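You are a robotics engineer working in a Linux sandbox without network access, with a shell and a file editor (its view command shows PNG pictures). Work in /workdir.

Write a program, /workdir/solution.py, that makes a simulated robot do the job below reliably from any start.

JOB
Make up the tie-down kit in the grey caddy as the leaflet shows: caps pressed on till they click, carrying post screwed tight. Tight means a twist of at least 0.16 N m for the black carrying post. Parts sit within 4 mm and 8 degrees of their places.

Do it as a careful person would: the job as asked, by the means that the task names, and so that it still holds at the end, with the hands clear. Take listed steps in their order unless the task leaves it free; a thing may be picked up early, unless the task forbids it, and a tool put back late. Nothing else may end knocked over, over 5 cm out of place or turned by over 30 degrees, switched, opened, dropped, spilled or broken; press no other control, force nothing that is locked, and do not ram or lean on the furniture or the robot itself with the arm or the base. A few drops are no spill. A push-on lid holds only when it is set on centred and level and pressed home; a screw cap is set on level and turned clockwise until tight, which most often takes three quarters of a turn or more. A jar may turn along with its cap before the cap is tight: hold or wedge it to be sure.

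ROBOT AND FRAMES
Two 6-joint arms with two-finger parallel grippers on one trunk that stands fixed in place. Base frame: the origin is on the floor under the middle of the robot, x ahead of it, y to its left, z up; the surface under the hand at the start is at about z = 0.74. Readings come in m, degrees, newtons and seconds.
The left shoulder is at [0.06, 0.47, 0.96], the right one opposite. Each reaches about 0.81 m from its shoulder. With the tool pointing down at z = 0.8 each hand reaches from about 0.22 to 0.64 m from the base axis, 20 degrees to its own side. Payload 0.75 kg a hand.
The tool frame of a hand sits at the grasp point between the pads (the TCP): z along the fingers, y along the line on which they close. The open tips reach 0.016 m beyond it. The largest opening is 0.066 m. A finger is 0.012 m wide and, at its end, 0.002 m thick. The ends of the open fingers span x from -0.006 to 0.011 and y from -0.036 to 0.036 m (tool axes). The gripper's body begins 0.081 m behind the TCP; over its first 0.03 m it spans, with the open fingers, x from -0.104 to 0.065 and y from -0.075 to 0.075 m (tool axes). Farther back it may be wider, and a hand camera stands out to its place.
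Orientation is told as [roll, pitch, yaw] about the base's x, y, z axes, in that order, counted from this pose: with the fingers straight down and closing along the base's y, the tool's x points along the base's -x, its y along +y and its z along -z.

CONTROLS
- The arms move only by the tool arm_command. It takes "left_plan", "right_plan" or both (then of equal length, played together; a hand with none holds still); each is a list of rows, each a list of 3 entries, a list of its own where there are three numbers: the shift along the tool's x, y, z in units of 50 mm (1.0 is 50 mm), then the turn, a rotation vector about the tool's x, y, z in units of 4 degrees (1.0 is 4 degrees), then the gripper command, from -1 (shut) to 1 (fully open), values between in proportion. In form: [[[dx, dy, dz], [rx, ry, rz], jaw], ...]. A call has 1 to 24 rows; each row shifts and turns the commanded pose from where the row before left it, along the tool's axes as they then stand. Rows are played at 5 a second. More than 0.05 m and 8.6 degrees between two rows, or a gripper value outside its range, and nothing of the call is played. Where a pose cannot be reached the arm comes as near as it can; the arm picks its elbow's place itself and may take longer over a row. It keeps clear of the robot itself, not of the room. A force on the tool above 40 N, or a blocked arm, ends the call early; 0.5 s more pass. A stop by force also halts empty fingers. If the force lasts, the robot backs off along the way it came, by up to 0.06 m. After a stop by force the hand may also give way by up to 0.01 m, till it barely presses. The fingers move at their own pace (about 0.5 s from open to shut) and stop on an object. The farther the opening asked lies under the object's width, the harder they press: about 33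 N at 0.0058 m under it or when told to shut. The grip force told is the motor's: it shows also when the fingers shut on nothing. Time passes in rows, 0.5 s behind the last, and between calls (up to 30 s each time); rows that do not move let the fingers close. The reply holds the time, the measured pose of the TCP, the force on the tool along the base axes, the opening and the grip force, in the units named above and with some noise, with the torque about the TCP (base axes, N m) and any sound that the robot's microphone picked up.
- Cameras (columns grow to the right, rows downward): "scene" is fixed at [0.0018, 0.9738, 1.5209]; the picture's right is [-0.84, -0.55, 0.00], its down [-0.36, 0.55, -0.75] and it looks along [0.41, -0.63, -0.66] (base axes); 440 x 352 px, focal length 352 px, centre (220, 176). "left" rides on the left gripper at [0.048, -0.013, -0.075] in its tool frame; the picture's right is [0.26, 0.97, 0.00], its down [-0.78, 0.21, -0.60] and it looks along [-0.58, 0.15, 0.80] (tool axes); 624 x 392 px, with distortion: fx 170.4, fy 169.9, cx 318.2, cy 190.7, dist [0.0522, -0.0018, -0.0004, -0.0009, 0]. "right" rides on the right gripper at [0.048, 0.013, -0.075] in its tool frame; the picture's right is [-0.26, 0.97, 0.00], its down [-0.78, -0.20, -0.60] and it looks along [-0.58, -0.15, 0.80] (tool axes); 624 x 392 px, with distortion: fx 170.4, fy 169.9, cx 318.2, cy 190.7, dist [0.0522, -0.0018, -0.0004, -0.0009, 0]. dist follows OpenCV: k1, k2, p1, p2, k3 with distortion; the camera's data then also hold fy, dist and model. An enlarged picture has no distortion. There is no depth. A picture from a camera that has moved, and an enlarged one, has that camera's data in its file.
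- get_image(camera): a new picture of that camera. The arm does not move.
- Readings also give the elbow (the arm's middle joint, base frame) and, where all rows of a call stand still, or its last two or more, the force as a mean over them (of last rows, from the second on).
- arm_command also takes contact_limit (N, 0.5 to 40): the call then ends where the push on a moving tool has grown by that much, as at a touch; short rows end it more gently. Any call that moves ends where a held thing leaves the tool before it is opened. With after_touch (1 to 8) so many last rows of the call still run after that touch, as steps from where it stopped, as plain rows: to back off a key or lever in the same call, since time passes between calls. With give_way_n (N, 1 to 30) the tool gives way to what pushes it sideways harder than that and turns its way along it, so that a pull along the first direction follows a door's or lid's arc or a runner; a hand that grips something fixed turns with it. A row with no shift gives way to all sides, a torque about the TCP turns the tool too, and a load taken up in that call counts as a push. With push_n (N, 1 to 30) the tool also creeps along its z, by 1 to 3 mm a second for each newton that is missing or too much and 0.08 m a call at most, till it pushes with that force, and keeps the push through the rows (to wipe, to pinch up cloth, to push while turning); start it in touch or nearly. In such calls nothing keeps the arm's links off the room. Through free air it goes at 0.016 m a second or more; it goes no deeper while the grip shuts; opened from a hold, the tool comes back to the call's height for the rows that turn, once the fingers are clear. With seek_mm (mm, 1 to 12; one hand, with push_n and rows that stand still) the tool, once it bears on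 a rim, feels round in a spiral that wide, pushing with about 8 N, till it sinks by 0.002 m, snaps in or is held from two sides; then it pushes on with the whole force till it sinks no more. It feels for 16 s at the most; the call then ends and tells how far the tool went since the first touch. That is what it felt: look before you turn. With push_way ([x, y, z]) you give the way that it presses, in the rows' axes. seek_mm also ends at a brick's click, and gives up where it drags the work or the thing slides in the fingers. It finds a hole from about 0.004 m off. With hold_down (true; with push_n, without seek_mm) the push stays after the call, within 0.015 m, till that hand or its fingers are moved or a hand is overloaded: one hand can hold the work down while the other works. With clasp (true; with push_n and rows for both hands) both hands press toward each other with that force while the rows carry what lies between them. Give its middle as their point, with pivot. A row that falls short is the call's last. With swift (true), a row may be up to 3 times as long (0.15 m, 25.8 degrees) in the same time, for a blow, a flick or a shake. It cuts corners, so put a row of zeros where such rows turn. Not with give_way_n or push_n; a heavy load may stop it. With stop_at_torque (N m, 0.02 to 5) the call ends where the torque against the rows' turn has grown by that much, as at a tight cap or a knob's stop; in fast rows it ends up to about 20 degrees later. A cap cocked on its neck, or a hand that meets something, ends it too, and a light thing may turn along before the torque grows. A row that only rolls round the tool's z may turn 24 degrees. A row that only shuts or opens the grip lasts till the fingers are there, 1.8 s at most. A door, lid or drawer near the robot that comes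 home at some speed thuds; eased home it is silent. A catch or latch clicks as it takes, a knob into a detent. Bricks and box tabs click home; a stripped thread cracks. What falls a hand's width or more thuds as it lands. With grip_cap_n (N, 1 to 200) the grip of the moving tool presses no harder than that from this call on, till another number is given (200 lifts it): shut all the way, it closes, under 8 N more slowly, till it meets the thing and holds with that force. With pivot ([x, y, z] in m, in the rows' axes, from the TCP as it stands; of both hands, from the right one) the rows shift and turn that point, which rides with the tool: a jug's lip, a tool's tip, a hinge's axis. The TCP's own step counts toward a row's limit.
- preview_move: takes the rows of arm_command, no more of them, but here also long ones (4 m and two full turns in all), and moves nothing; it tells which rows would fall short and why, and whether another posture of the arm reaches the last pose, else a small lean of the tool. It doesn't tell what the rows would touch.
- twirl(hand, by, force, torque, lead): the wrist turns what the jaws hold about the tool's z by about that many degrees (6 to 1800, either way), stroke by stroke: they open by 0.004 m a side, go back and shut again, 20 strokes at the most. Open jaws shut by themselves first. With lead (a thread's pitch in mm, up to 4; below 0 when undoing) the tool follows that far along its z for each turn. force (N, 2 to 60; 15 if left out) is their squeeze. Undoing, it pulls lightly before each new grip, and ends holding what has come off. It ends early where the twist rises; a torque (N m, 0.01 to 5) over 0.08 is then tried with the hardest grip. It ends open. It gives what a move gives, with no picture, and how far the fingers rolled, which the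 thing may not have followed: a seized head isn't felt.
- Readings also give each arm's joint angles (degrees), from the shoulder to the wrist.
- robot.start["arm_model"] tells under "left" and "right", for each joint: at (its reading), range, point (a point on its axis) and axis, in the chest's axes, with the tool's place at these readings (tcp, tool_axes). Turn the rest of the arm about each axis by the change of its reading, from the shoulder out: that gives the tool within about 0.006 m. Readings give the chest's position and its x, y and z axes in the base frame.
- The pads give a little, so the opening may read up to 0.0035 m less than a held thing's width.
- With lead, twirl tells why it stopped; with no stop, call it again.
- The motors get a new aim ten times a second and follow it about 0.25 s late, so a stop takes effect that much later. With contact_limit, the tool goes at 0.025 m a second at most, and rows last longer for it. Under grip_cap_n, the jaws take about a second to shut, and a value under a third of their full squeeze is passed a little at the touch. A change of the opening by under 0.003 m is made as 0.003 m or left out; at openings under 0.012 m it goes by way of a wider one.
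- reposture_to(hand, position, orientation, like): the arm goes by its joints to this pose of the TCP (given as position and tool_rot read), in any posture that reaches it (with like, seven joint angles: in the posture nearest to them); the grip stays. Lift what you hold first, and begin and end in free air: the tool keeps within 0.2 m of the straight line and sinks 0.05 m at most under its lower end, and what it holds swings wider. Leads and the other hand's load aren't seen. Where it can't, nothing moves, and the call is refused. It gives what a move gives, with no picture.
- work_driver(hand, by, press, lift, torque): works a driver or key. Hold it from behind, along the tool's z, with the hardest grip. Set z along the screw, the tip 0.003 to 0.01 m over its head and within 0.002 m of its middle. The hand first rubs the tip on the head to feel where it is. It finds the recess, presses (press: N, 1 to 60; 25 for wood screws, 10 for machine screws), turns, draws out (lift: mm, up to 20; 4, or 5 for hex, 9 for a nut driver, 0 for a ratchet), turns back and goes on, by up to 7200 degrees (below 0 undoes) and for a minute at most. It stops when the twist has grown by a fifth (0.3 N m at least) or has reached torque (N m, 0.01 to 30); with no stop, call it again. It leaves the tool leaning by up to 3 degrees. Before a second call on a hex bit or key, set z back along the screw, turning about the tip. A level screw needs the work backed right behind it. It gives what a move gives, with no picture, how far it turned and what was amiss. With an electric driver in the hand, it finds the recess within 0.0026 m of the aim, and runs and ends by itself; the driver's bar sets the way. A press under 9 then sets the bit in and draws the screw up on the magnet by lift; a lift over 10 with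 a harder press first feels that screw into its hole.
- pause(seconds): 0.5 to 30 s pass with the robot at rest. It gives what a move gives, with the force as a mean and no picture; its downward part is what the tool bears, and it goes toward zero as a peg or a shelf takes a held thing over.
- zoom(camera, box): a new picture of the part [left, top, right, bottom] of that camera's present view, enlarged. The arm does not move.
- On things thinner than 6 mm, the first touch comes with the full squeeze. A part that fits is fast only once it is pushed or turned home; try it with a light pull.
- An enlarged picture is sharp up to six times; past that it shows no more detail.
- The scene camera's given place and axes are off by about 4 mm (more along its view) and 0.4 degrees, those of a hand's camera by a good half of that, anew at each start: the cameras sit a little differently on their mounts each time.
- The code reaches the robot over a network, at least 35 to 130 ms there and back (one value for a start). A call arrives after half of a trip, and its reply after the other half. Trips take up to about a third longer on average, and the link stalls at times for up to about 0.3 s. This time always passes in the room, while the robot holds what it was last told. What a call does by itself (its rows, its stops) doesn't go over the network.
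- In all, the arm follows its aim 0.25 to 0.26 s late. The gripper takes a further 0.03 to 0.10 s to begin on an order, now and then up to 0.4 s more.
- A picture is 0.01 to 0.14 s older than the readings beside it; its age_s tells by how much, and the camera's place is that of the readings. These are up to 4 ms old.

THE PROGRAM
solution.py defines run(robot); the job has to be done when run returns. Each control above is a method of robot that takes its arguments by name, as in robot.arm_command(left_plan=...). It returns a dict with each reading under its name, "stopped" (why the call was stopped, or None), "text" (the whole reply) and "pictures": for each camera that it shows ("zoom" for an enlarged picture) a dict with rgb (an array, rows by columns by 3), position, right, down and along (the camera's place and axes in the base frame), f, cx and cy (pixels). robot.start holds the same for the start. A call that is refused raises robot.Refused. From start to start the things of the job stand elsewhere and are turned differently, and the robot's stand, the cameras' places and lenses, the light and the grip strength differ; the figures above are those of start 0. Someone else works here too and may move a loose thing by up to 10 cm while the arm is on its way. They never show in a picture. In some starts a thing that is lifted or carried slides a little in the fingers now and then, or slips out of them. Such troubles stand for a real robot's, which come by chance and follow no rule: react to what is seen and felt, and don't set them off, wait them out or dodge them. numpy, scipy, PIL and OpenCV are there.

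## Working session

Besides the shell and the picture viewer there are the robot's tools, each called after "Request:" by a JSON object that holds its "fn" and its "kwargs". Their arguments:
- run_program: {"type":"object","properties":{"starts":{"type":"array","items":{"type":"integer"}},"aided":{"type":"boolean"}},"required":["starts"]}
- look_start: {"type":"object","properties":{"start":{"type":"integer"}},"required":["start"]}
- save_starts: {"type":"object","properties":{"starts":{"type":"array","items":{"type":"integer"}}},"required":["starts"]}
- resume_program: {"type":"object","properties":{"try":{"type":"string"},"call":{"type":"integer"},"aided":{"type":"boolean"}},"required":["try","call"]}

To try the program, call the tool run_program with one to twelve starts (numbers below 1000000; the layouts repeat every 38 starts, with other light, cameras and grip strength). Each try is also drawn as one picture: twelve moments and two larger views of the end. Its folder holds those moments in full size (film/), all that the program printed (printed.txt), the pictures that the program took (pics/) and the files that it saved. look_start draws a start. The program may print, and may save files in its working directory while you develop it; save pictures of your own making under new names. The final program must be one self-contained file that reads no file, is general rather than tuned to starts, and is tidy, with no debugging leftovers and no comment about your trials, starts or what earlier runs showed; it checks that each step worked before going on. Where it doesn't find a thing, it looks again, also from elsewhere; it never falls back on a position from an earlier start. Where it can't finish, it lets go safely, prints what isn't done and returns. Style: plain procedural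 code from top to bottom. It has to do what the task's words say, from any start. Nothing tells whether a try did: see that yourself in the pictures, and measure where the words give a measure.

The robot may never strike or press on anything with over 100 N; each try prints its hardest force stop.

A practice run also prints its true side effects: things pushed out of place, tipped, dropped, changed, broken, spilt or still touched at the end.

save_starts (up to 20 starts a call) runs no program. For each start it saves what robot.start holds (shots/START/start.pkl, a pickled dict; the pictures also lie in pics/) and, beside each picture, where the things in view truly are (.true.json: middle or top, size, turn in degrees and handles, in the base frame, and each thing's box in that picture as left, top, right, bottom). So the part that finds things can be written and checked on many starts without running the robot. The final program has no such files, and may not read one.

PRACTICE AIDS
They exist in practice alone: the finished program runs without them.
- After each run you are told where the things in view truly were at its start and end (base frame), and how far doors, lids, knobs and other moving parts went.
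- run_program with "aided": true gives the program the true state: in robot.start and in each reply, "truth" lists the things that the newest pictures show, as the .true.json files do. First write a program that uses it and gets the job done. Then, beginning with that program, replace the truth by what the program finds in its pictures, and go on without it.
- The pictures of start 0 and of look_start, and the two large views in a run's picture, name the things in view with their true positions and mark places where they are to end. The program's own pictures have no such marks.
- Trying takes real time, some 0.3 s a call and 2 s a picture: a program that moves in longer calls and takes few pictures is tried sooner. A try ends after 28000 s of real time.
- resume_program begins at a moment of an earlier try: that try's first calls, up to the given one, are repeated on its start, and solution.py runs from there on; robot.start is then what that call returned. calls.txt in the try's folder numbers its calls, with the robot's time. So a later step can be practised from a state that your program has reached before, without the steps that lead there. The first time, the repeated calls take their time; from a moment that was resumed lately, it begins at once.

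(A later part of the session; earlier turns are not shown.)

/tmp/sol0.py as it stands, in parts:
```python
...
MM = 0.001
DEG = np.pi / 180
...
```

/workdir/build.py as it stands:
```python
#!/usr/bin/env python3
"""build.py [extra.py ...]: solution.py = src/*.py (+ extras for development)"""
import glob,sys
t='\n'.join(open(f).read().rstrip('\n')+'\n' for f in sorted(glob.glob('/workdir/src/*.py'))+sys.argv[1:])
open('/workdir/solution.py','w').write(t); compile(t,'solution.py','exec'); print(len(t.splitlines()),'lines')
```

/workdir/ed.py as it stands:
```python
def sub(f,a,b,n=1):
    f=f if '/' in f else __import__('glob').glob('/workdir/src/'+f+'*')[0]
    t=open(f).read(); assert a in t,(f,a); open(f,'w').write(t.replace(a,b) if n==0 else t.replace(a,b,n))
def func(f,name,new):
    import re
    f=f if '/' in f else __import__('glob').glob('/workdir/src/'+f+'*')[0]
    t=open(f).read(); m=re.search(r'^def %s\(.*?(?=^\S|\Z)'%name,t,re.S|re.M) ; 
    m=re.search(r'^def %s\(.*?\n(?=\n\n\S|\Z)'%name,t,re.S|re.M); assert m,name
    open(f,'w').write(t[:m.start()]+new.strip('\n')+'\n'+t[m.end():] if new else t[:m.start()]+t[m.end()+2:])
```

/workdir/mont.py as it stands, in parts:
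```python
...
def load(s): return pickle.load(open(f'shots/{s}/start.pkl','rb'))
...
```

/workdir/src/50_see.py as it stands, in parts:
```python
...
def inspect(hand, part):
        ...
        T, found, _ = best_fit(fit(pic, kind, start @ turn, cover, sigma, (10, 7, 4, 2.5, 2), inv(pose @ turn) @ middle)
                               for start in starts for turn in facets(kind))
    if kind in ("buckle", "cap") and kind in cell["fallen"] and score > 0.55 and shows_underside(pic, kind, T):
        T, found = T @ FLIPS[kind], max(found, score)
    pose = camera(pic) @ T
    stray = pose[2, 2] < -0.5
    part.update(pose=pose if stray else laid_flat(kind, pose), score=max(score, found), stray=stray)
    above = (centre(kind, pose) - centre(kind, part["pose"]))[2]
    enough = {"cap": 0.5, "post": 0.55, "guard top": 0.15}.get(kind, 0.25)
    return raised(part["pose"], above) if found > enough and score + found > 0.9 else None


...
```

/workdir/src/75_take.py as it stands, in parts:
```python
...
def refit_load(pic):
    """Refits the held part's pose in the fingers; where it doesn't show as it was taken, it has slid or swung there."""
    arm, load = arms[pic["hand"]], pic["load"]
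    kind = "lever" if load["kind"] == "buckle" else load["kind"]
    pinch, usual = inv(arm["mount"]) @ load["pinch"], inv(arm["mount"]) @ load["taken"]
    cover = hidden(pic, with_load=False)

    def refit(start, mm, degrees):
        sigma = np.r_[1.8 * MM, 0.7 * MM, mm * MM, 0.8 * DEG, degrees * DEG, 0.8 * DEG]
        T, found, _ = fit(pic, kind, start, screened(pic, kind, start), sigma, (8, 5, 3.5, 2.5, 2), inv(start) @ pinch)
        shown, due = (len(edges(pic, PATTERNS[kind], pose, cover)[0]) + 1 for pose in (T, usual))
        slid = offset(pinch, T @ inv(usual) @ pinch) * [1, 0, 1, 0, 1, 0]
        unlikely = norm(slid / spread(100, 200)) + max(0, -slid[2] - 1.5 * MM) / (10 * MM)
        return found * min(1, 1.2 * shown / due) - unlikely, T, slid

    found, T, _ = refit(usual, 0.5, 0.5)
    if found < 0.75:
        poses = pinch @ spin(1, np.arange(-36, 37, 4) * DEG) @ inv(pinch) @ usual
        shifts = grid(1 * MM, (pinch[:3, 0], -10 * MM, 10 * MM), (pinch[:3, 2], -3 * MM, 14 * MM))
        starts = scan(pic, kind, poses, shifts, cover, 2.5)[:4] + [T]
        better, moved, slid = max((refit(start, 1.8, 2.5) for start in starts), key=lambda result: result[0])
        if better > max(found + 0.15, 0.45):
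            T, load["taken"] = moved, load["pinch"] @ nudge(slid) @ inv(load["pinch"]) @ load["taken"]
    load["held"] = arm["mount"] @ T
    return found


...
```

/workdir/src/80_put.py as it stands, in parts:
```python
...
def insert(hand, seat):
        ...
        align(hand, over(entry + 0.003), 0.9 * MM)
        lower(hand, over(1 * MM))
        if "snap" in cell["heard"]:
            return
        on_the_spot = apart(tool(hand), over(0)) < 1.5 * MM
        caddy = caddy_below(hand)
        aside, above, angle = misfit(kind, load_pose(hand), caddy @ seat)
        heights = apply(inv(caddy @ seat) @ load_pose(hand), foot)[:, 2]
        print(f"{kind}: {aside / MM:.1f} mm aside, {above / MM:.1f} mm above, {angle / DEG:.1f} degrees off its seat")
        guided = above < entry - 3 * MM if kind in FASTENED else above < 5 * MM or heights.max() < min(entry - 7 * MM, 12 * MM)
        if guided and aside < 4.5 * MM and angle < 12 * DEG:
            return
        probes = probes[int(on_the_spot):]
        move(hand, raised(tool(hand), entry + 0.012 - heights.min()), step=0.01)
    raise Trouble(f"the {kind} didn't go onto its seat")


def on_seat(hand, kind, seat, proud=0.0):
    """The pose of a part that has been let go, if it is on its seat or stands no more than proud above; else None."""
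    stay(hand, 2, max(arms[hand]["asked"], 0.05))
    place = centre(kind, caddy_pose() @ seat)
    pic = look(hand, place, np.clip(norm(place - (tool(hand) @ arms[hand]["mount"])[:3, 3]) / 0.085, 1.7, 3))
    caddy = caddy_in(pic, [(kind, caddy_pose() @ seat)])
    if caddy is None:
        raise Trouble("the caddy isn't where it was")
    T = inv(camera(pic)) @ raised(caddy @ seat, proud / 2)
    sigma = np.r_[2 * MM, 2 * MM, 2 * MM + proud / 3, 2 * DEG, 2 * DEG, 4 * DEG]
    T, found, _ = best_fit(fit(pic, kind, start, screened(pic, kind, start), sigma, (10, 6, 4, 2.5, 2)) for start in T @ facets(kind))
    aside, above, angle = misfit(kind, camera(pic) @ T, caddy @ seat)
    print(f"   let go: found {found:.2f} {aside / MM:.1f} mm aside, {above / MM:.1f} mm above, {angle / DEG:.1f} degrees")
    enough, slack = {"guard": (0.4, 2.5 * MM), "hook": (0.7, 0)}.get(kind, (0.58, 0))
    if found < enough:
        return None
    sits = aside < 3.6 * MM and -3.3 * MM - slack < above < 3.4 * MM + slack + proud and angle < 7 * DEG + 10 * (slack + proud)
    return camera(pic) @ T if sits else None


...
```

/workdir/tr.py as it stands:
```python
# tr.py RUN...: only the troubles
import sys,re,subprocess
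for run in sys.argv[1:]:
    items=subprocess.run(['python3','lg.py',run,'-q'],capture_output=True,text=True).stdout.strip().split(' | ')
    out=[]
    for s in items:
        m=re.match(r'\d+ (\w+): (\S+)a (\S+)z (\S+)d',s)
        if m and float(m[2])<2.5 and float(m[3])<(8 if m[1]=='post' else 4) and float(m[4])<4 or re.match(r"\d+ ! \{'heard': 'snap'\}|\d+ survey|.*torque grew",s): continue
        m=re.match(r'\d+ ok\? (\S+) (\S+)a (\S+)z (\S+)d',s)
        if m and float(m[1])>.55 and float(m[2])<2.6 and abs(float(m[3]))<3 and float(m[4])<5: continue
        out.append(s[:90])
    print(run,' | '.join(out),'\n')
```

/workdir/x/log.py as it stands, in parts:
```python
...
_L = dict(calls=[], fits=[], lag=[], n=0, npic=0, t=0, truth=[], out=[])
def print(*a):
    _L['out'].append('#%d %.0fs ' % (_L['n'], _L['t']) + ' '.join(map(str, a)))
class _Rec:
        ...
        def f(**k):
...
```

```bash
cd /workdir && cat > e1.py <<'EOF'
from ed import *
sub('80','''        print(f"{kind}: {aside / MM:.1f} mm aside, {above / MM:.1f} mm above, {angle / DEG:.1f} degrees off its seat")
''','')
sub('80','''    print(f"   let go: found {found:.2f} {aside / MM:.1f} mm aside, {above / MM:.1f} mm above, {angle / DEG:.1f} degrees")
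''','')
sub('75','''    load["held"] = arm["mount"] @ T
    return found
''','''    load["held"] = arm["mount"] @ T
''')
sub('50','"post": 0.55, "guard top"','"post": 0.52, "guard top"')
EOF
PYTHONPATH=. python3 e1.py; cat >> x/log.py <<'EOF'
_misfit = misfit
def misfit(kind, pose, seat):
    aside, above, angle = _misfit(kind, pose, seat)
    if traceback.extract_stack(limit=2)[0].name == 'insert':
        print(f"{kind}: {aside / MM:.1f} mm aside, {above / MM:.1f} mm above, {angle / DEG:.1f} degrees off its seat")
    else:
        found = max(f['found'] for f in _L['fits'][-3:] if f['kind'] == kind and f['call'] == _L['n'])
        print(f"   let go: found {found:.2f} {aside / MM:.1f} mm aside, {above / MM:.1f} mm above, {angle / DEG:.1f} degrees")
    return aside, above, angle
EOF
python3 build.py x/log.py; df -h /workdir /tmp | tail -2; du -sh runs; python3 -c "
print([(s,s%38) for s in (114,117,148,149,150,118,131,143,145,146)])"
```

```text
2206 lines
/dev/vda        252G  6.2G   75G   8% /
/dev/vda        252G  6.2G   75G   8% /
4.5G	runs
[(114, 0), (117, 3), (148, 34), (149, 35), (150, 36), (118, 4), (131, 17), (143, 29), (145, 31), (146, 32)]
```

Request:
{"fn": "run_program", "kwargs": {"starts": [80,93,105,107,108,114,117,148,149,150], "aided": true}}

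```text
start 80: the program ran to its end; ended at 1540 s after 932 calls; force stops 0; side effects: none; picture: runs/030_start80/film.png
truly, at the start (base frame, m): grey strap caddy middle [0.41, 0.15, 0.775], turned -90.0 degrees; black corner guard middle [0.204, 0.506, 0.762], turned 68.0 degrees; blue strap coil middle [0.478, 0.526, 0.752], turned -55.0 degrees; red strap hook middle [0.563, -0.031, 0.744], turned -111.0 degrees; cam buckle middle [0.249, 0.068, 0.747], turned -92.0 degrees; black corner guard middle [0.403, 0.692, 0.762], turned -57.0 degrees; blue strap coil middle [0.516, 0.372, 0.752], turned 1.0 degrees; red strap hook middle [0.385, -0.243, 0.744], turned 8.0 degrees; cam buckle middle [0.299, -0.394, 0.747], turned -128.0 degrees; black corner guard middle [0.279, 0.569, 0.762], turned 37.0 degrees; yellow strap coil middle [0.641, 0.395, 0.752], turned 147.0 degrees; red strap hook middle [0.259, -0.271, 0.744], turned 79.0 degrees; cam buckle middle [0.543, -0.312, 0.747], turned 153.0 degrees; black corner guard middle [0.371, 0.58, 0.762], turned -123.0 degrees; yellow strap coil middle [0.326, 0.439, 0.752], turned -160.0 degrees; red strap hook middle [0.52, -0.182, 0.744], turned -1.0 degrees
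truly, at the end (base frame, m): grey strap caddy middle [0.412, 0.148, 0.775], turned -91.0 degrees; black corner guard middle [0.336, 0.016, 0.77], turned -2.0 degrees; blue strap coil middle [0.409, 0.053, 0.76], turned -116.0 degrees; red strap hook middle [0.473, 0.093, 0.76], turned -91.0 degrees; cam buckle middle [0.351, 0.227, 0.755], turned -91.0 degrees; black corner guard middle [0.341, 0.284, 0.77], turned -91.0 degrees; blue strap coil middle [0.414, 0.244, 0.76], turned -15.0 degrees; red strap hook middle [0.475, 0.2, 0.752], turned -92.0 degrees; cam buckle middle [0.351, 0.124, 0.755], turned -91.0 degrees; black corner guard middle [0.483, 0.013, 0.77], turned 89.0 degrees; yellow strap coil middle [0.41, 0.053, 0.785], turned 101.0 degrees; red strap hook middle [0.472, 0.093, 0.752], turned -92.0 degrees; cam buckle middle [0.349, 0.071, 0.755], turned -91.0 degrees; black corner guard middle [0.489, 0.281, 0.77], turned 179.0 degrees; yellow strap coil middle [0.414, 0.242, 0.785], turned 167.0 degrees; red strap hook middle [0.476, 0.201, 0.76], turned -91.0 degrees
seated 19 real s 2806 #932 1540s The kit is made up.

start 93: the program ran to its end; ended at 1888 s after 1196 calls; force stops 0; side effects: none; picture: runs/030_start93/film.png
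truly, at the start (base frame, m): grey strap caddy middle [0.51, 0.15, 0.775], turned -90.0 degrees; black corner guard middle [0.502, 0.548, 0.762], turned -1.0 degrees; blue strap coil middle [0.348, 0.417, 0.752], turned -139.0 degrees; red strap hook middle [0.503, -0.11, 0.744], turned 175.0 degrees; cam buckle middle [0.659, 0.215, 0.747], turned 87.0 degrees; black corner guard middle [0.319, 0.225, 0.762], turned 124.0 degrees; blue strap coil middle [0.631, 0.378, 0.752], turned -4.0 degrees; red strap hook middle [0.514, -0.259, 0.744], turned 93.0 degrees; cam buckle middle [0.308, -0.393, 0.747], turned 170.0 degrees; black corner guard middle [0.492, 0.64, 0.762], turned 33.0 degrees; yellow strap coil middle [0.528, 0.385, 0.752], turned -21.0 degrees; red strap hook middle [0.651, -0.099, 0.744], turned -81.0 degrees; cam buckle middle [0.342, -0.041, 0.747], turned -59.0 degrees; black corner guard middle [0.43, 0.389, 0.762], turned -121.0 degrees; yellow strap coil middle [0.645, 0.467, 0.752], turned 73.0 degrees; red strap hook middle [0.631, -0.307, 0.744], turned 134.0 degrees
truly, at the end (base frame, m): grey strap caddy middle [0.485, 0.17, 0.775], turned -90.0 degrees; black corner guard middle [0.502, 0.548, 0.762], turned -1.0 degrees; blue strap coil middle [0.348, 0.417, 0.752], turned -139.0 degrees; red strap hook middle [0.546, 0.116, 0.752], turned -90.0 degrees; cam buckle middle [0.423, 0.195, 0.755], turned -90.0 degrees; black corner guard middle [0.319, 0.225, 0.762], turned 124.0 degrees; blue strap coil middle [0.631, 0.378, 0.752], turned -4.0 degrees; red strap hook middle [0.547, 0.224, 0.752], turned -89.0 degrees; cam buckle middle [0.423, 0.144, 0.755], turned -90.0 degrees; black corner guard middle [0.492, 0.64, 0.762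], turned 33.0 degrees; yellow strap coil middle [0.528, 0.385, 0.752], turned -21.0 degrees; red strap hook middle [0.672, -0.02, 0.744], turned -81.0 degrees; cam buckle middle [0.423, 0.248, 0.755], turned -90.0 degrees; black corner guard middle [0.43, 0.389, 0.762], turned -121.0 degrees; yellow strap coil middle [0.645, 0.467, 0.752], turned 73.0 degrees; red strap hook middle [0.547, 0.223, 0.76], turned -90.0 degrees
seated 7 real s 2336 , yellow, yellow, cap, cap, guard, guard, guard, guard, post

start 105: the program ran to its end; ended at 2555 s after 1696 calls; force stops 0; side effects: none; picture: runs/030_start105/film.png
truly, at the start (base frame, m): grey strap caddy middle [0.525, 0.274, 0.775], turned -89.0 degrees; black corner guard middle [0.357, 0.727, 0.762], turned 78.0 degrees; blue strap coil middle [0.48, 0.798, 0.752], turned -169.0 degrees; red strap hook middle [0.47, 0.026, 0.744], turned -40.0 degrees; cam buckle middle [0.324, 0.01, 0.747], turned 147.0 degrees; black corner guard middle [0.382, 0.615, 0.762], turned -137.0 degrees; blue strap coil middle [0.433, 0.536, 0.752], turned 88.0 degrees; red strap hook middle [0.626, -0.187, 0.744], turned 27.0 degrees; cam buckle middle [0.341, 0.34, 0.747], turned 39.0 degrees; black corner guard middle [0.639, 0.494, 0.762], turned 91.0 degrees; yellow strap coil middle [0.527, 0.676, 0.752], turned -115.0 degrees; red strap hook middle [0.584, 0.041, 0.744], turned -84.0 degrees; cam buckle middle [0.317, -0.105, 0.747], turned 142.0 degrees; black corner guard middle [0.789, 0.599, 0.762], turned 24.0 degrees; yellow strap coil middle [0.607, 0.669, 0.752], turned -89.0 degrees; red strap hook middle [0.591, -0.083, 0.744], turned 159.0 degrees
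truly, at the end (base frame, m): grey strap caddy middle [0.524, 0.274, 0.775], turned -89.0 degrees; black corner guard middle [0.601, 0.142, 0.77], turned 91.0 degrees; blue strap coil middle [0.525, 0.179, 0.76], turned 117.0 degrees; red strap hook middle [0.584, 0.33, 0.752], turned -89.0 degrees; cam buckle middle [0.461, 0.351, 0.755], turned -88.0 degrees; black corner guard middle [0.595, 0.409, 0.77], turned -179.0 degrees; blue strap coil middle [0.523, 0.368, 0.76], turned 73.0 degrees; red strap hook middle [0.587, 0.223, 0.752], turned -89.0 degrees; cam buckle middle [0.461, 0.299, 0.755], turned -89.0 degrees; black corner guard middle [0.664, 0.382, 0.761], turned -77.0 degrees; yellow strap coil middle [0.523, 0.368, 0.785], turned -146.0 degrees; red strap hook middle [0.587, 0.222, 0.76], turned -89.0 degrees; cam buckle middle [0.464, 0.194, 0.755], turned -89.0 degrees; black corner guard middle [0.448, 0.406, 0.77], turned -89.0 degrees; yellow strap coil middle [0.527, 0.179, 0.785], turned -133.0 degrees; red strap hook middle [0.586, 0.33, 0.76], turned -89.0 degrees
seated 17 real s 3209 #1696 2555s Not done: guard, post

start 107: the program ran to its end; ended at 1530 s after 901 calls; force stops 0; side effects: none; picture: runs/030_start107/film.png
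truly, at the start (base frame, m): grey strap caddy middle [0.41, 0.15, 0.775], turned -90.0 degrees; black corner guard middle [0.237, 0.244, 0.762], turned 51.0 degrees; blue strap coil middle [0.708, 0.452, 0.752], turned -25.0 degrees; red strap hook middle [0.433, -0.174, 0.744], turned 84.0 degrees; cam buckle middle [0.451, -0.07, 0.747], turned 176.0 degrees; black corner guard middle [0.536, 0.544, 0.762], turned 124.0 degrees; blue strap coil middle [0.422, 0.55, 0.752], turned 72.0 degrees; red strap hook middle [0.465, -0.377, 0.744], turned -104.0 degrees; cam buckle middle [0.239, -0.254, 0.747], turned -136.0 degrees; black corner guard middle [0.449, 0.465, 0.762], turned -1.0 degrees; yellow strap coil middle [0.546, 0.658, 0.752], turned -100.0 degrees; red strap hook middle [0.538, -0.13, 0.744], turned -143.0 degrees; cam buckle middle [0.35, -0.194, 0.747], turned 79.0 degrees; black corner guard middle [0.326, 0.549, 0.762], turned -160.0 degrees; yellow strap coil middle [0.322, 0.689, 0.752], turned -75.0 degrees; red strap hook middle [0.554, -0.311, 0.744], turned -69.0 degrees
truly, at the end (base frame, m): grey strap caddy middle [0.413, 0.146, 0.775], turned -90.0 degrees; black corner guard middle [0.34, 0.279, 0.77], turned -90.0 degrees; blue strap coil middle [0.414, 0.05, 0.76], turned -68.0 degrees; red strap hook middle [0.475, 0.093, 0.752], turned -90.0 degrees; cam buckle middle [0.352, 0.119, 0.755], turned -90.0 degrees; black corner guard middle [0.487, 0.012, 0.77], turned 90.0 degrees; blue strap coil middle [0.413, 0.241, 0.76], turned 24.0 degrees; red strap hook middle [0.476, 0.2, 0.752], turned -90.0 degrees; cam buckle middle [0.352, 0.069, 0.755], turned -90.0 degrees; black corner guard middle [0.487, 0.28, 0.77],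 turned 180.0 degrees; yellow strap coil middle [0.412, 0.051, 0.785], turned -176.0 degrees; red strap hook middle [0.475, 0.2, 0.76], turned -89.0 degrees; cam buckle middle [0.352, 0.172, 0.755], turned -90.0 degrees; black corner guard middle [0.339, 0.012, 0.77], turned 0.0 degrees; yellow strap coil middle [0.414, 0.241, 0.785], turned -148.0 degrees; red strap hook middle [0.475, 0.092, 0.76], turned -91.0 degrees
seated 19 real s 2712 #901 1530s The kit is made up.

start 108: the program ran to its end; ended at 2290 s after 1420 calls; force stops 2, the hardest at 46 N; side effects: none; picture: runs/030_start108/film.png
truly, at the start (base frame, m): grey strap caddy middle [0.429, 0.245, 0.775], turned -90.0 degrees; black corner guard middle [0.291, 0.582, 0.762], turned 68.0 degrees; blue strap coil middle [0.375, 0.79, 0.752], turned 38.0 degrees; red strap hook middle [0.488, 0.014, 0.744], turned -81.0 degrees; cam buckle middle [0.36, -0.125, 0.747], turned 172.0 degrees; black corner guard middle [0.397, 0.697, 0.762], turned -17.0 degrees; blue strap coil middle [0.587, 0.324, 0.752], turned -26.0 degrees; red strap hook middle [0.444, -0.239, 0.744], turned 79.0 degrees; cam buckle middle [0.258, 0.126, 0.747], turned 54.0 degrees; black corner guard middle [0.62, 0.578, 0.762], turned -89.0 degrees; yellow strap coil middle [0.305, 0.507, 0.752], turned -93.0 degrees; red strap hook middle [0.58, 0.046, 0.744], turned -83.0 degrees; cam buckle middle [0.446, -0.14, 0.747], turned 121.0 degrees; black corner guard middle [0.469, 0.56, 0.762], turned -171.0 degrees; yellow strap coil middle [0.548, 0.69, 0.752], turned -171.0 degrees; red strap hook middle [0.552, -0.238, 0.744], turned -41.0 degrees
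truly, at the end (base frame, m): grey strap caddy middle [0.431, 0.244, 0.775], turned -90.0 degrees; black corner guard middle [0.357, 0.109, 0.77], turned 90.0 degrees; blue strap coil middle [0.431, 0.148, 0.76], turned -51.0 degrees; red strap hook middle [0.493, 0.298, 0.752], turned -90.0 degrees; cam buckle middle [0.368, 0.166, 0.755], turned -90.0 degrees; black corner guard middle [0.357, 0.377, 0.77], turned -90.0 degrees; blue strap coil middle [0.432, 0.338, 0.76], turned -24.0 degrees; red strap hook middle [0.493, 0.19, 0.752], turned -89.0 degrees; cam buckle middle [0.368, 0.27, 0.755], turned -90.0 degrees; black corner guard middle [0.505, 0.109, 0.77], turned 90.0 degrees; yellow strap coil middle [0.43, 0.338, 0.785], turned -121.0 degrees; red strap hook middle [0.494, 0.19, 0.76], turned -90.0 degrees; cam buckle middle [0.368, 0.217, 0.755], turned -90.0 degrees; black corner guard middle [0.505, 0.378, 0.77], turned 180.0 degrees; yellow strap coil middle [0.431, 0.148, 0.785], turned 130.0 degrees; red strap hook middle [0.492, 0.298, 0.76], turned -90.0 degrees
seated 19 real s 3675 #1420 2290s The kit is made up.

start 114: the program ran to its end; ended at 1339 s after 835 calls; force stops 0; side effects: none; picture: runs/030_start114/film.png
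truly, at the start (base frame, m): grey strap caddy middle [0.454, 0.263, 0.775], turned -91.0 degrees; black corner guard middle [0.393, 0.643, 0.762], turned -57.0 degrees; blue strap coil middle [0.605, 0.59, 0.752], turned 178.0 degrees; red strap hook middle [0.497, 0.027, 0.744], turned -86.0 degrees; cam buckle middle [0.307, 0.323, 0.747], turned -15.0 degrees; black corner guard middle [0.482, 0.697, 0.762], turned 155.0 degrees; blue strap coil middle [0.509, 0.486, 0.752], turned -109.0 degrees; red strap hook middle [0.449, -0.122, 0.744], turned 124.0 degrees; cam buckle middle [0.397, -0.282, 0.747], turned -144.0 degrees; black corner guard middle [0.306, 0.683, 0.762], turned -162.0 degrees; yellow strap coil middle [0.633, 0.686, 0.752], turned -20.0 degrees; red strap hook middle [0.27, -0.09, 0.744], turned -87.0 degrees; cam buckle middle [0.597, -0.222, 0.747], turned -102.0 degrees; black corner guard middle [0.475, 0.611, 0.762], turned -82.0 degrees; yellow strap coil middle [0.388, 0.565, 0.752], turned 2.0 degrees; red strap hook middle [0.572, -0.12, 0.744], turned 48.0 degrees
truly, at the end (base frame, m): grey strap caddy middle [0.455, 0.263, 0.775], turned -91.0 degrees; black corner guard middle [0.379, 0.129, 0.77], turned -1.0 degrees; blue strap coil middle [0.453, 0.168, 0.76], turned 134.0 degrees; red strap hook middle [0.515, 0.209, 0.752], turned -91.0 degrees; cam buckle middle [0.394, 0.343, 0.755], turned -91.0 degrees; black corner guard middle [0.531, 0.396, 0.77], turned 179.0 degrees; blue strap coil middle [0.456, 0.358, 0.76], turned -123.0 degrees; red strap hook middle [0.518, 0.317, 0.76], turned -91.0 degrees; cam buckle middle [0.392, 0.29, 0.755], turned -91.0 degrees; black corner guard middle [0.382, 0.398,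 0.77], turned -91.0 degrees; yellow strap coil middle [0.453, 0.168, 0.785], turned -81.0 degrees; red strap hook middle [0.517, 0.317, 0.752], turned -91.0 degrees; cam buckle middle [0.391, 0.187, 0.755], turned -91.0 degrees; black corner guard middle [0.526, 0.128, 0.77], turned 89.0 degrees; yellow strap coil middle [0.456, 0.358, 0.785], turned -30.0 degrees; red strap hook middle [0.515, 0.208, 0.76], turned -91.0 degrees
seated 19 real s 2522 #835 1339s The kit is made up.

start 117: the program ran to its end; ended at 2318 s after 1484 calls; force stops 0; side effects: none; picture: runs/030_start117/film.png
truly, at the start (base frame, m): grey strap caddy middle [0.341, 0.273, 0.775], turned -171.0 degrees; black corner guard middle [0.562, 0.616, 0.762], turned -13.0 degrees; blue strap coil middle [0.363, 0.684, 0.752], turned -47.0 degrees; red strap hook middle [0.446, 0.074, 0.744], turned 43.0 degrees; cam buckle middle [0.355, -0.162, 0.747], turned -107.0 degrees; black corner guard middle [0.393, 0.452, 0.762], turned 177.0 degrees; blue strap coil middle [0.556, 0.51, 0.752], turned -95.0 degrees; red strap hook middle [0.239, -0.13, 0.744], turned -58.0 degrees; cam buckle middle [0.336, -0.316, 0.747], turned -73.0 degrees; black corner guard middle [0.256, 0.46, 0.762], turned -35.0 degrees; yellow strap coil middle [0.409, 0.558, 0.752], turned -98.0 degrees; red strap hook middle [0.363, -0.048, 0.744], turned 72.0 degrees; cam buckle middle [0.486, -0.072, 0.747], turned 3.0 degrees; black corner guard middle [0.308, 0.545, 0.762], turned 23.0 degrees; yellow strap coil middle [0.675, 0.49, 0.752], turned 53.0 degrees; red strap hook middle [0.542, -0.302, 0.744], turned 48.0 degrees
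truly, at the end (base frame, m): grey strap caddy middle [0.372, 0.261, 0.775], turned -171.0 degrees; black corner guard middle [0.252, 0.166, 0.77], turned 9.0 degrees; blue strap coil middle [0.466, 0.276, 0.76], turned -112.0 degrees; red strap hook middle [0.436, 0.209, 0.752], turned -170.0 degrees; cam buckle middle [0.387, 0.325, 0.755], turned -169.0 degrees; black corner guard middle [0.516, 0.21, 0.77], turned 99.0 degrees; blue strap coil middle [0.279, 0.245, 0.76], turned -148.0 degrees; red strap hook middle [0.329, 0.191, 0.76], turned -171.0 degrees; cam buckle middle [0.438, 0.334, 0.755], turned -168.0 degrees; black corner guard middle [0.228, 0.312, 0.77], turned -81.0 degrees; yellow strap coil middle [0.466, 0.276, 0.785], turned -134.0 degrees; red strap hook middle [0.33, 0.191, 0.752], turned -170.0 degrees; cam buckle middle [0.337, 0.319, 0.755], turned -171.0 degrees; black corner guard middle [0.492, 0.356, 0.77], turned -170.0 degrees; yellow strap coil middle [0.279, 0.245, 0.785], turned -42.0 degrees; red strap hook middle [0.436, 0.209, 0.76], turned -170.0 degrees
seated 19 real s 3856 #1484 2318s The kit is made up.

start 148: the program ran to its end; ended at 1855 s after 1111 calls; force stops 0; side effects: none; picture: runs/030_start148/film.png
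truly, at the start (base frame, m): grey strap caddy middle [0.481, 0.224, 0.775], turned -92.0 degrees; black corner guard middle [0.381, 0.568, 0.762], turned 79.0 degrees; blue strap coil middle [0.309, 0.765, 0.752], turned 51.0 degrees; red strap hook middle [0.428, -0.017, 0.744], turned -4.0 degrees; cam buckle middle [0.271, -0.213, 0.747], turned 19.0 degrees; black corner guard middle [0.433, 0.472, 0.762], turned -4.0 degrees; blue strap coil middle [0.315, 0.391, 0.752], turned 20.0 degrees; red strap hook middle [0.399, -0.139, 0.744], turned -79.0 degrees; cam buckle middle [0.609, -0.126, 0.747], turned 8.0 degrees; black corner guard middle [0.297, 0.477, 0.762], turned -36.0 degrees; yellow strap coil middle [0.55, 0.469, 0.752], turned -68.0 degrees; red strap hook middle [0.546, -0.04, 0.744], turned -155.0 degrees; cam buckle middle [0.346, -0.249, 0.747], turned 163.0 degrees; black corner guard middle [0.429, 0.641, 0.762], turned 81.0 degrees; yellow strap coil middle [0.554, 0.694, 0.752], turned 73.0 degrees; red strap hook middle [0.501, -0.268, 0.744], turned 139.0 degrees
truly, at the end (base frame, m): grey strap caddy middle [0.488, 0.221, 0.775], turned -93.0 degrees; black corner guard middle [0.406, 0.092, 0.77], turned -4.0 degrees; blue strap coil middle [0.493, 0.315, 0.76], turned -26.0 degrees; red strap hook middle [0.553, 0.272, 0.752], turned -94.0 degrees; cam buckle middle [0.424, 0.199, 0.755], turned -93.0 degrees; black corner guard middle [0.421, 0.359, 0.77], turned -93.0 degrees; blue strap coil middle [0.482, 0.127, 0.76], turned -175.0 degrees; red strap hook middle [0.546, 0.165, 0.752], turned -93.0 degrees; cam buckle middle [0.422, 0.148, 0.755], turned -93.0 degrees; black corner guard middle [0.553, 0.083, 0.77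], turned 87.0 degrees; yellow strap coil middle [0.493, 0.315, 0.785], turned -88.0 degrees; red strap hook middle [0.546, 0.165, 0.76], turned -94.0 degrees; cam buckle middle [0.428, 0.25, 0.755], turned -93.0 degrees; black corner guard middle [0.569, 0.351, 0.77], turned 177.0 degrees; yellow strap coil middle [0.483, 0.126, 0.785], turned -159.0 degrees; red strap hook middle [0.553, 0.272, 0.76], turned -94.0 degrees
seated 19 real s 3032 #1111 1855s The kit is made up.

start 149: the program ran to its end; ended at 1626 s after 1041 calls; force stops 0; side effects: none; picture: runs/030_start149/film.png
truly, at the start (base frame, m): grey strap caddy middle [0.534, 0.315, 0.775], turned -88.0 degrees; black corner guard middle [0.34, 0.622, 0.762], turned 12.0 degrees; blue strap coil middle [0.309, 0.702, 0.752], turned -53.0 degrees; red strap hook middle [0.516, 0.061, 0.744], turned -54.0 degrees; cam buckle middle [0.362, -0.134, 0.747], turned -126.0 degrees; black corner guard middle [0.567, 0.541, 0.762], turned 115.0 degrees; blue strap coil middle [0.664, 0.582, 0.752], turned 43.0 degrees; red strap hook middle [0.541, -0.057, 0.744], turned -83.0 degrees; cam buckle middle [0.539, -0.217, 0.747], turned -10.0 degrees; black corner guard middle [0.433, 0.522, 0.762], turned 88.0 degrees; yellow strap coil middle [0.516, 0.671, 0.752], turned -6.0 degrees; red strap hook middle [0.631, 0.03, 0.744], turned 111.0 degrees; cam buckle middle [0.458, -0.067, 0.747], turned -174.0 degrees; black corner guard middle [0.518, 0.768, 0.762], turned 79.0 degrees; yellow strap coil middle [0.598, 0.717, 0.752], turned 70.0 degrees; red strap hook middle [0.635, -0.09, 0.744], turned -40.0 degrees
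truly, at the end (base frame, m): grey strap caddy middle [0.539, 0.313, 0.775], turned -89.0 degrees; black corner guard middle [0.467, 0.178, 0.77], turned 1.0 degrees; blue strap coil middle [0.538, 0.409, 0.76], turned -98.0 degrees; red strap hook middle [0.6, 0.369, 0.752], turned -90.0 degrees; cam buckle middle [0.477, 0.337, 0.755], turned -89.0 degrees; black corner guard middle [0.463, 0.446, 0.77], turned -89.0 degrees; blue strap coil middle [0.54, 0.219, 0.76], turned 0.0 degrees; red strap hook middle [0.602, 0.261, 0.752], turned -90.0 degrees; cam buckle middle [0.478, 0.233, 0.755], turned -89.0 degrees; black corner guard middle [0.615, 0.181, 0.77], turned 91.0 degrees; yellow strap coil middle [0.538, 0.407, 0.785], turned -35.0 degrees; red strap hook middle [0.599, 0.369, 0.76], turned -89.0 degrees; cam buckle middle [0.478, 0.286, 0.755], turned -88.0 degrees; black corner guard middle [0.61, 0.449, 0.77], turned -179.0 degrees; yellow strap coil middle [0.54, 0.219, 0.785], turned 12.0 degrees; red strap hook middle [0.602, 0.262, 0.76], turned -89.0 degrees
seated 19 real s 3009 #1041 1626s The kit is made up.

start 150: the program ran to its end; ended at 1378 s after 858 calls; force stops 0; side effects: none; picture: runs/030_start150/film.png
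truly, at the start (base frame, m): grey strap caddy middle [0.459, 0.105, 0.775], turned 180.0 degrees; black corner guard middle [0.326, 0.417, 0.762], turned -145.0 degrees; blue strap coil middle [0.526, 0.509, 0.752], turned -18.0 degrees; red strap hook middle [0.47, -0.093, 0.744], turned -86.0 degrees; cam buckle middle [0.245, -0.018, 0.747], turned 82.0 degrees; black corner guard middle [0.389, 0.677, 0.762], turned 9.0 degrees; blue strap coil middle [0.59, 0.312, 0.752], turned -71.0 degrees; red strap hook middle [0.235, -0.186, 0.744], turned -93.0 degrees; cam buckle middle [0.403, -0.063, 0.747], turned -99.0 degrees; black corner guard middle [0.433, 0.481, 0.762], turned 108.0 degrees; yellow strap coil middle [0.452, 0.279, 0.752], turned 75.0 degrees; red strap hook middle [0.56, -0.122, 0.744], turned 6.0 degrees; cam buckle middle [0.519, -0.39, 0.747], turned -31.0 degrees; black corner guard middle [0.376, 0.264, 0.762], turned -15.0 degrees; yellow strap coil middle [0.57, 0.402, 0.752], turned 87.0 degrees; red strap hook middle [0.53, -0.221, 0.744], turned -137.0 degrees
truly, at the end (base frame, m): grey strap caddy middle [0.404, 0.082, 0.775], turned 180.0 degrees; black corner guard middle [0.27, 0.009, 0.77], turned 0.0 degrees; blue strap coil middle [0.5, 0.082, 0.76], turned -64.0 degrees; red strap hook middle [0.35, 0.021, 0.752], turned 179.0 degrees; cam buckle middle [0.484, 0.144, 0.755], turned 175.0 degrees; black corner guard middle [0.539, 0.156, 0.77], turned 180.0 degrees; blue strap coil middle [0.31, 0.083, 0.76], turned -117.0 degrees; red strap hook middle [0.351, 0.02, 0.76], turned -179.0 degrees; cam buckle middle [0.43, 0.145, 0.755], turned 180.0 degrees; black corner guard middle [0.538, 0.009, 0.77], turned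 90.0 degrees; yellow strap coil middle [0.499, 0.083, 0.785], turned 60.0 degrees; red strap hook middle [0.458, 0.021, 0.76], turned 179.0 degrees; cam buckle middle [0.327, 0.144, 0.755], turned -180.0 degrees; black corner guard middle [0.27, 0.156, 0.77], turned -90.0 degrees; yellow strap coil middle [0.309, 0.083, 0.785], turned 30.0 degrees; red strap hook middle [0.458, 0.021, 0.752], turned -180.0 degrees
seated 19 real s 2593 #858 1378s The kit is made up.
```

```bash
cd /workdir; python3 tr.py 030_start93 030_start105 030_start108 | cut -c1-4200
```

```text
030_start93 206 buckle: 0.3a 10z 0.6d | 218 buckle: 3.7a 11z 0.2d | 230 buckle: 0.7a -0.4z 9.8d | 468 hook: 1.0a 7.2z 7.6d | 480 hook: 1.1a 6.5z 0.7d | 503 grip missed the hook | 518 stray? hook 0.62 [660 -29 756] lean 1 out [([672, -0.02 744], -81, 0)] | 518 no way to take the hook to its place | 533 stray? hook 0.77 [669 -21 743] lean 1 out [([672, -0.02 744], -81, 0)] | 533 no way to take the hook to its place | 548 stray? hook 0.77 [669 -21 743] lean 1 out [([672, -0.02 744], -81, 0)] | 548 no way to take the hook to its place | 563 stray? hook 0.77 [669 -22 743] lean 1 out [([672, -0.02 744], -81, 0)] | 563 no way to take the hook to its place | 578 stray? hook 0.61 [674 -18 762] lean 90 out [([672, -0.02 744], -81, 0)] | 578 no way to take the hook to its place | 593 stray? hook 0.59 [672 -19 762] lean 90 out [([672, -0.02 744], -81, 0)] | 678 stray? hook 0.54 [670 -20 761] lean 90 out [([672, -0.02 744], -81, 0)] | 678 stray? hook 0.48 [672 -26 743] lean 1 out [([672, -0.02 744], -81, 0)] | 678 no way to take the hook to its place | 694 stray? hook 0.77 [692 -12 764 ] lean 150 out [([672, -0.02 744], -81, 0)] | 781 stray? hook 0.54 [677 -19 768] lean 90 out [([672, -0.02 744], -81, 0)] | 781 no way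 to take the hook to its place | 797 stray? hook 0.76 [690 -11 764 ] lean 150 out [([672, -0.02 744], -81, 0)] | 884 stray? hook 0.54 [669 -21 761] lean 90 out [([672, -0.02 744], -81, 0)] | 884 stray? hook 0.60 [671 -22 743] lean 1 out [([672, -0.02 744], -81, 0)] | 884 no way to take the hook to its place | 900 stray? hook 0.75 [683 -7.7 764 ] lean 150 out [([672, -0.02 744], -81, 0)] | 987 stray? hook 0.61 [663 -20 752] lean 30 out [([672, -0.02 744], -81, 0)] | 987 stray? hook 0.46 [671 -26 743] lean 1 out [([672, -0.02 744], -81, 0)] | 987 no way to take the hook to its place | 1003 stray? hook 0.71 [683 -7.5 764 ] lean 30 out [([672, -0.02 744], -81, 0)] | 1090 stray? hook 0.52 [662 -6.4 765] lean 60 out [([672, -0.02 744], -81, 0)] | 1090 stray? hook 0.61 [670 -22 743] lean 1 out [([672, -0.02 744], -81, 0)] | 1090 no way to take the hook to its place | 1106 stray? hook 0.72 [686 -10 764 ] lean 150 out [([672, -0.02 744], -81, 0)] | 1193 stray? hook 0.55 [668 -21 761] lean 90 out [([672, -0.02 744], -81, 0)] | 1193 stray? hook 0.45 [671 -27 743] lean 1 out [([672, -0.02 744], -81, 0)] | 1193 no way to take the hook to its place | 1196 Not done: hook, blue, blue, yellow, yellow, cap, cap, guard, guard, guard, guard, pos 

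030_start105 149 buckle: 0.5a 1.4z 4.1d | 185 buckle isn't where it was | 437 hook: 5.7a 5.3z 8.2d | 448 caddy isn't where it was | 622 ok? 0.84 0.3a 3.2z 0.3d | 650 cap isn't where it was | 689 ok? 0.86 0.5a 3.4z 0.9d | 742 ok? 0.87 1.4a -3.9z 0.3d | 809 ok? 0.89 1.0a -3.5z 1.2d | 809 no way to take the guard to its place | 911 stray? guard 0.46 [845 669 762] lean 1 out [] | 916 guard isn't where it was | 931 no way to take the guard to its place | 1038 guard isn't where it was | 1053 no way to take the guard to its place | 1155 stray? guard 0.45 [848 669 762] lean 1 out [] | 1160 guard isn't where it was | 1179 no way to take the guard to its place | 1281 no guard is in sight | 1384 no guard is in sight | 1487 stray? guard 0.45 [840 666 762] lean 1 out [] | 1487 no guard is in sight | 1590 stray? guard 0.46 [845 668 762] lean 1 out [] | 1590 no guard is in sight | 1693 no guard is in sight | 1696 Not done: guard, post 

030_start108 157 buckle: 1.2a 13z 0.7d | 169 ok? 0.75 3.9a -0.4z 1.0d | 169 buckle doesn't sit on its seat | 190 ok? 0.88 1.2a -3.0z 1.8d | 192 ok? 0.88 1.2a -3.0z 1.6d | 442 hook: 0.9a 13z 13d | 445 hook can't be brought to its seat as it is held | 555 ! {'stopped in row 4 (left hand)': 'the force on the tool passed its limit at 46 N  | 556 left arm was stopped in row 4 (left hand): the force on the tool passed its limit at 4 | 571 stray? yellow 0.73 [309 499 758] lean 1 out [([307 502 752], -93, 0)] | 577 ! {'stopped in row 4 (left hand)': 'the force on the tool passed its limit at 44 N  | 578 left arm was stopped in row 4 (left hand): the force on the tool passed its limit at 4 | 593 stray? yellow 0.72 [310 498 752] lean 1 out [([307 501 752], -93, 0)] | 666 ok? 0.92 0.1a 3.6z 0.5d | 712 ok? 0.78 0.5a 3.2z 0.3d | 750 guard: 4.3a 17z 1.5d | 811 no way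 to take the guard to its place | 913 stray? guard 0.54 [360 64 758 ] lean 60 out [] | 913 stray? guard 0.51 [388 48 766] lean 75 out [] | 913 no way to take the guard to its place | 1017 stray? guard 0.51 [367 66 749] lean 75 out [] | 1017 no way to take the guard to its place | 1121 stray? guard 0.46 [177 -189 780] lean 90 out [] | 1127 guard isn't where it was | 1148 guard isn't where it was | 1168 guard isn't where it was | 1270 stray? guard 0.77 [313 553 761 ] lean 90 out [([307 557 761], -33, 90)] | 1420 The kit is made up. 
```

```bash
cd /workdir && python3 tr.py 030_start80 030_start107 030_start114 030_start117 030_start148 030_start149 030_start150 | cut -c1-3000; (ulimit -v 3000000; timeout 500 python3 vf.py 030 | head -1)
```

```text
030_start80 176 buckle: 2.8a 1.4z 0.4d | 282 ok? 0.81 3.1a -0.7z 0.5d | 435 caddy isn't where it was | 525 blue: 2.5a -0.1z 0.1d | 623 ok? 0.83 0.5a 3.0z 0.4d | 659 ok? 0.88 0.3a 4.1z 0.4d | 753 ok? 0.80 2.2a -3.3z 1.9d | 796 ok? 0.78 2.1a -3.8z 3.0d | 932 The kit is made up. 

030_start107 152 buckle: 3.7a 1.8z 8.1d | 300 ok? 0.87 2.6a -0.7z 0.7d | 491 hook: 0.7a 4.9z 3.2d | 702 ok? 0.97 1.1a -3.2z 0.6d | 901 The kit is made up. 

030_start114 346 hook: 2.9a 0.3z 0.7d | 669 guard: 0.9a 4.0z 1.0d | 695 ok? 0.98 0.9a -3.2z 0.9d | 714 guard: 2.6a -0.1z 2.3d | 835 The kit is made up. 

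030_start117 358 ok? 0.81 4.1a -0.8z 0.9d | 358 buckle doesn't sit on its seat | 379 ok? 0.82 3.3a -1.7z 1.1d | 381 ok? 0.82 3.6a -1.6z 0.9d | 438 ! {'stopped in row 4 (right hand)': 'the held thing left the tool | 439 right arm was stopped in row 4 (right hand): the held thing left the tool | 454 stray? hook 0.79 [538 -305 743] lean 1 out [([54, -0.302 744], 50, 0)] | 671 ok? 0.96 0.2a 3.1z 0.3d | 711 ok? 0.76 0.2a 4.4z 0.3d | 772 guard: 7.9a 17z 2.1d | 782 caddy isn't where it was | 825 caddy isn't where it was | 871 caddy isn't where it was | 917 guard: 7.1a 17z 1.7d | 929 caddy isn't where it was | 972 caddy isn't where it was | 1015 caddy isn't where it was | 1060 guard: 6.3a 17z 2.0d | 1071 caddy isn't where it was | 1118 guard: 0.2a 13z 1.1d | 1130 guard: 9.4a 17z 2.3d | 1144 ok? 0.97 0.2a -3.0z 0.9d | 1175 guard isn't where it was | 1224 ! {'stopped in row 9 (left hand)': 'the held thing left the tool | 1225 left arm was stopped in row 9 (left hand): the held thing left the tool | 1240 stray? post 0.52 [331 131 770] lean 75 out [] | 1327 stray? post 0.47 [334 132 770] lean 75 out [] | 1334 post isn't where it was | 1349 stray? post 0.47 [332 119 779] lean 120 out [] | 1419 post: 2.8a 5.0z 0.3d | 1484 The kit is made up. 

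030_start148 249 buckle isn't where it was | 264 stray? buckle 0.71 [238 -110 747 ] lean 1 out [([239, -0.11 747], -123, 0)] | 309 no way to take the buckle to its place | 411 stray? buckle 0.65 [199 169 789 ] lean 75 out [] | 411 stray? buckle 0.58 [189 290 759] lean 75 out [] | 411 stray? buckle 0.46 [191 -94 768] lean 75 out [] | 479 hook: 4.4a 2.4z 1.5d | 747 ok? 0.85 0.1a 3.1z 0.4d | 868 no way to take the guard to its place | 1111 The kit is made up. 

030_start149 168 caddy isn't where it was | 259 ok? 0.78 3.3a -1.1z 1.2d | 305 buckle: 2.6a 2.9z 8.5d | 354 ok? 0.82 3.3a -1.7z 1.1d | 474 hook isn't where it was | 758 ok? 0.99 1.5a -3.5z 0.5d | 828 guard: 3.7a 6.1z 16d | 840 guard: 4.2a 15z 10d | 854 guard: 2.2a 10z 9.3d | 865 guard: 2.0a 10z 0.6d | 877 guard: 3.4a 10z 0.7d | 887 guard: 5.8a 10z 4.1d | 888 guard didn't go onto its seat | 1041 The kit is made up. 

030_start150 252 buckle: 3.1a 2.4z 1.3d | 565 ok? 0.87 0.5a 3.1z 0.4d | 604 ok? 0.83 0.6a 3.5z 0.2d | 647 ok? 0.50 0.5a -1.3z 1.9d | 697 ok? 0.97 0.3a -3.2z 0.7d | 858 The kit is made up. 

030_start107 15 worst 1.9 mm 1 deg | 030_start108 15 worst 2.7 mm 90 deg | 030_start114 15 worst 2.8 mm 0 deg | 030_start117 15 worst 1.9 mm 3 deg | 030_start148 15 worst 2.5 mm 1 deg | 030_start149 15 worst 2.2 mm 1 deg | 030_start150 15 worst 2.7 mm 5 deg | 030_start80 15 worst 2.5 mm 1 deg | 
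```

```bash
cd /workdir && cat t53.py; grep -n -B8 -A3 "grip missed the hook" runs/030_start93/out.txt | cut -c1-200; grep -n -A6 "^#809" runs/030_start105/out.txt | cut -c1-420 | head -12;  grep  "plan guard" runs/030_start105/out.txt | cut -c1-200 | head -14
```

```text
# replan the first loose part of a kind at a call: t53.py run:call kind
exec(open('off.py').read())
np.set_printoptions(precision=0,suppress=True,linewidth=200)
for a in sys.argv[2:]:
    run,c=a.split(':'); restore(run,int(c),False); kind=sys.argv[1]
    seat=[s for k,s in SEATS[len(seated):] if k==kind][0]
    for part in [p for p in loose if p['kind']==kind]:
        t0=time.time(); r=plan(part,seat); G=part['pose']@r[2]['pose'] if r[2] else np.eye(4)
        print(a,centre(kind,part['pose'])/MM,'cost %.1f'%r[0],r[1],'tilt %.0f'%(np.arccos(-G[2,2]*.9999)/DEG),G[:3,3]/MM,'clear %.0f'%(off_robot(G)/MM),None if r[3] is None else (r[3][:3,3]/MM,r[3][2,2].round(2)),'%.1fs'%(time.time()-t0))
43-#450 695s   plan hook [304.5   3.8 744. ]  cost 0.1 left w8 tilt 1 stop None
44-#468 717s    held moved [-0.2  0.  -0.3  0.3  7.5 -0.3] [0.7, 0.9, 0.89, 0.9, 0.88, 0.78]
45-#468 717s hook: 1.0 mm aside, 7.2 mm above, 7.6 degrees off its seat
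46-#480 728s hook: 1.1 mm aside, 6.5 mm above, 0.7 degrees off its seat
47-#488 736s hook: 0.8 mm aside, 3.0 mm above, 0.3 degrees off its seat
48-#492 741s    let go: found 0.91 0.9 mm aside, 1.4 mm above, 0.6 degrees
49-#492 741s   plan hook [ 653.2 -100.7  743.9]  cost 9.6 right w8 tilt 35 stop [304.   4.]
50-#498 757s   plan hook [ 653.1 -100.7  744. ]  cost 9.6 right w8 tilt 35 stop [304.   4.]
51:#503 766s the grip missed the hook
52-#518 782s   stray? hook 0.62 [660.2 -29.  756.4] lean 1 out [([0.672, -0.02, 0.744], -81.0, 0)]
53-#518 782s no way to take the hook to its place
54-#533 809s   stray? hook 0.77 [669.7 -21.8 743.9] lean 1 out [([0.672, -0.02, 0.744], -81.0, 0)]
101:#809 1213s    let go: found 0.89 1.0 mm aside, -3.5 mm above, 1.2 degrees
102:#809 1213s no way to take the guard to its place
103-#911 1338s survey [525.3 268.8 -89.5] guard(664,378|0.66) post(350,95|0.79)
104-#911 1338s    left [-1.5  2.7  0.5 -0.1  0.1 -0.3 -2.2 -1.3  3.5 -0.3 -0.4  0.3 -0.1  0.   0.2] [-1.4 -0.9  0.4]
105-#911 1338s    right [ 1.6 -2.6 -0.3 -1.4 -0.5  0.2  2.8  3.4  5.4 -1.  -1.1 -0.1 -0.2  0.1  0.2] [ 0.3  2.5 -2.6]
106-#911 1338s   stray? guard 0.18 [813.3 722.3 742.8] lean 90 out []
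107-#911 1338s   stray? guard 0.30 [801.8 722.6 742.8] lean 90 out []
108-#911 1338s   stray? guard 0.46 [845.4 669.  762.5] lean 1 out []
#715 1055s   plan guard [366.5 725.8 762.5]  cost 1.6 left w4 tilt 20 stop None
#720 1070s   plan guard [364.9 723.8 762.5]  cost 1.6 left w4 tilt 20 stop None
#742 1105s   plan guard [388.  608.4 762.5]  cost 0.2 left w4 tilt 1 stop None
#746 1115s   plan guard [388.3 611.1 762.5]  cost 0.3 left w4 tilt 1 stop None
#764 1139s   plan guard [796.3 590.5 762.5]  cost 13.1 left w8 tilt 56 stop [472.  524.8]
#769 1152s   plan guard [797.5 590.9 762.5]  cost 12.6 left w8 tilt 56 stop [472.  524.8]
#785 1180s   plan guard [472.  524.  762.5]  cost 0.0 left w4 tilt 1 stop None
#790 1188s   plan guard [472.  521.5 762.5]  cost 0.0 left w4 tilt 1 stop None
#911 1338s   plan guard [664.4 377.6 762.5]  cost 0.8 left w4 tilt 20 stop None
#1033 1520s   plan guard [663.8 377.7 762.5]  cost 0.8 left w4 tilt 20 stop None
#1155 1701s   plan guard [664.1 377.5 762.5]  cost 0.8 left w4 tilt 20 stop None
#1175 1756s   plan guard [772.6 675.6 762.5]  cost 17.3 left w6 tilt 56 stop [468. 520.]
```

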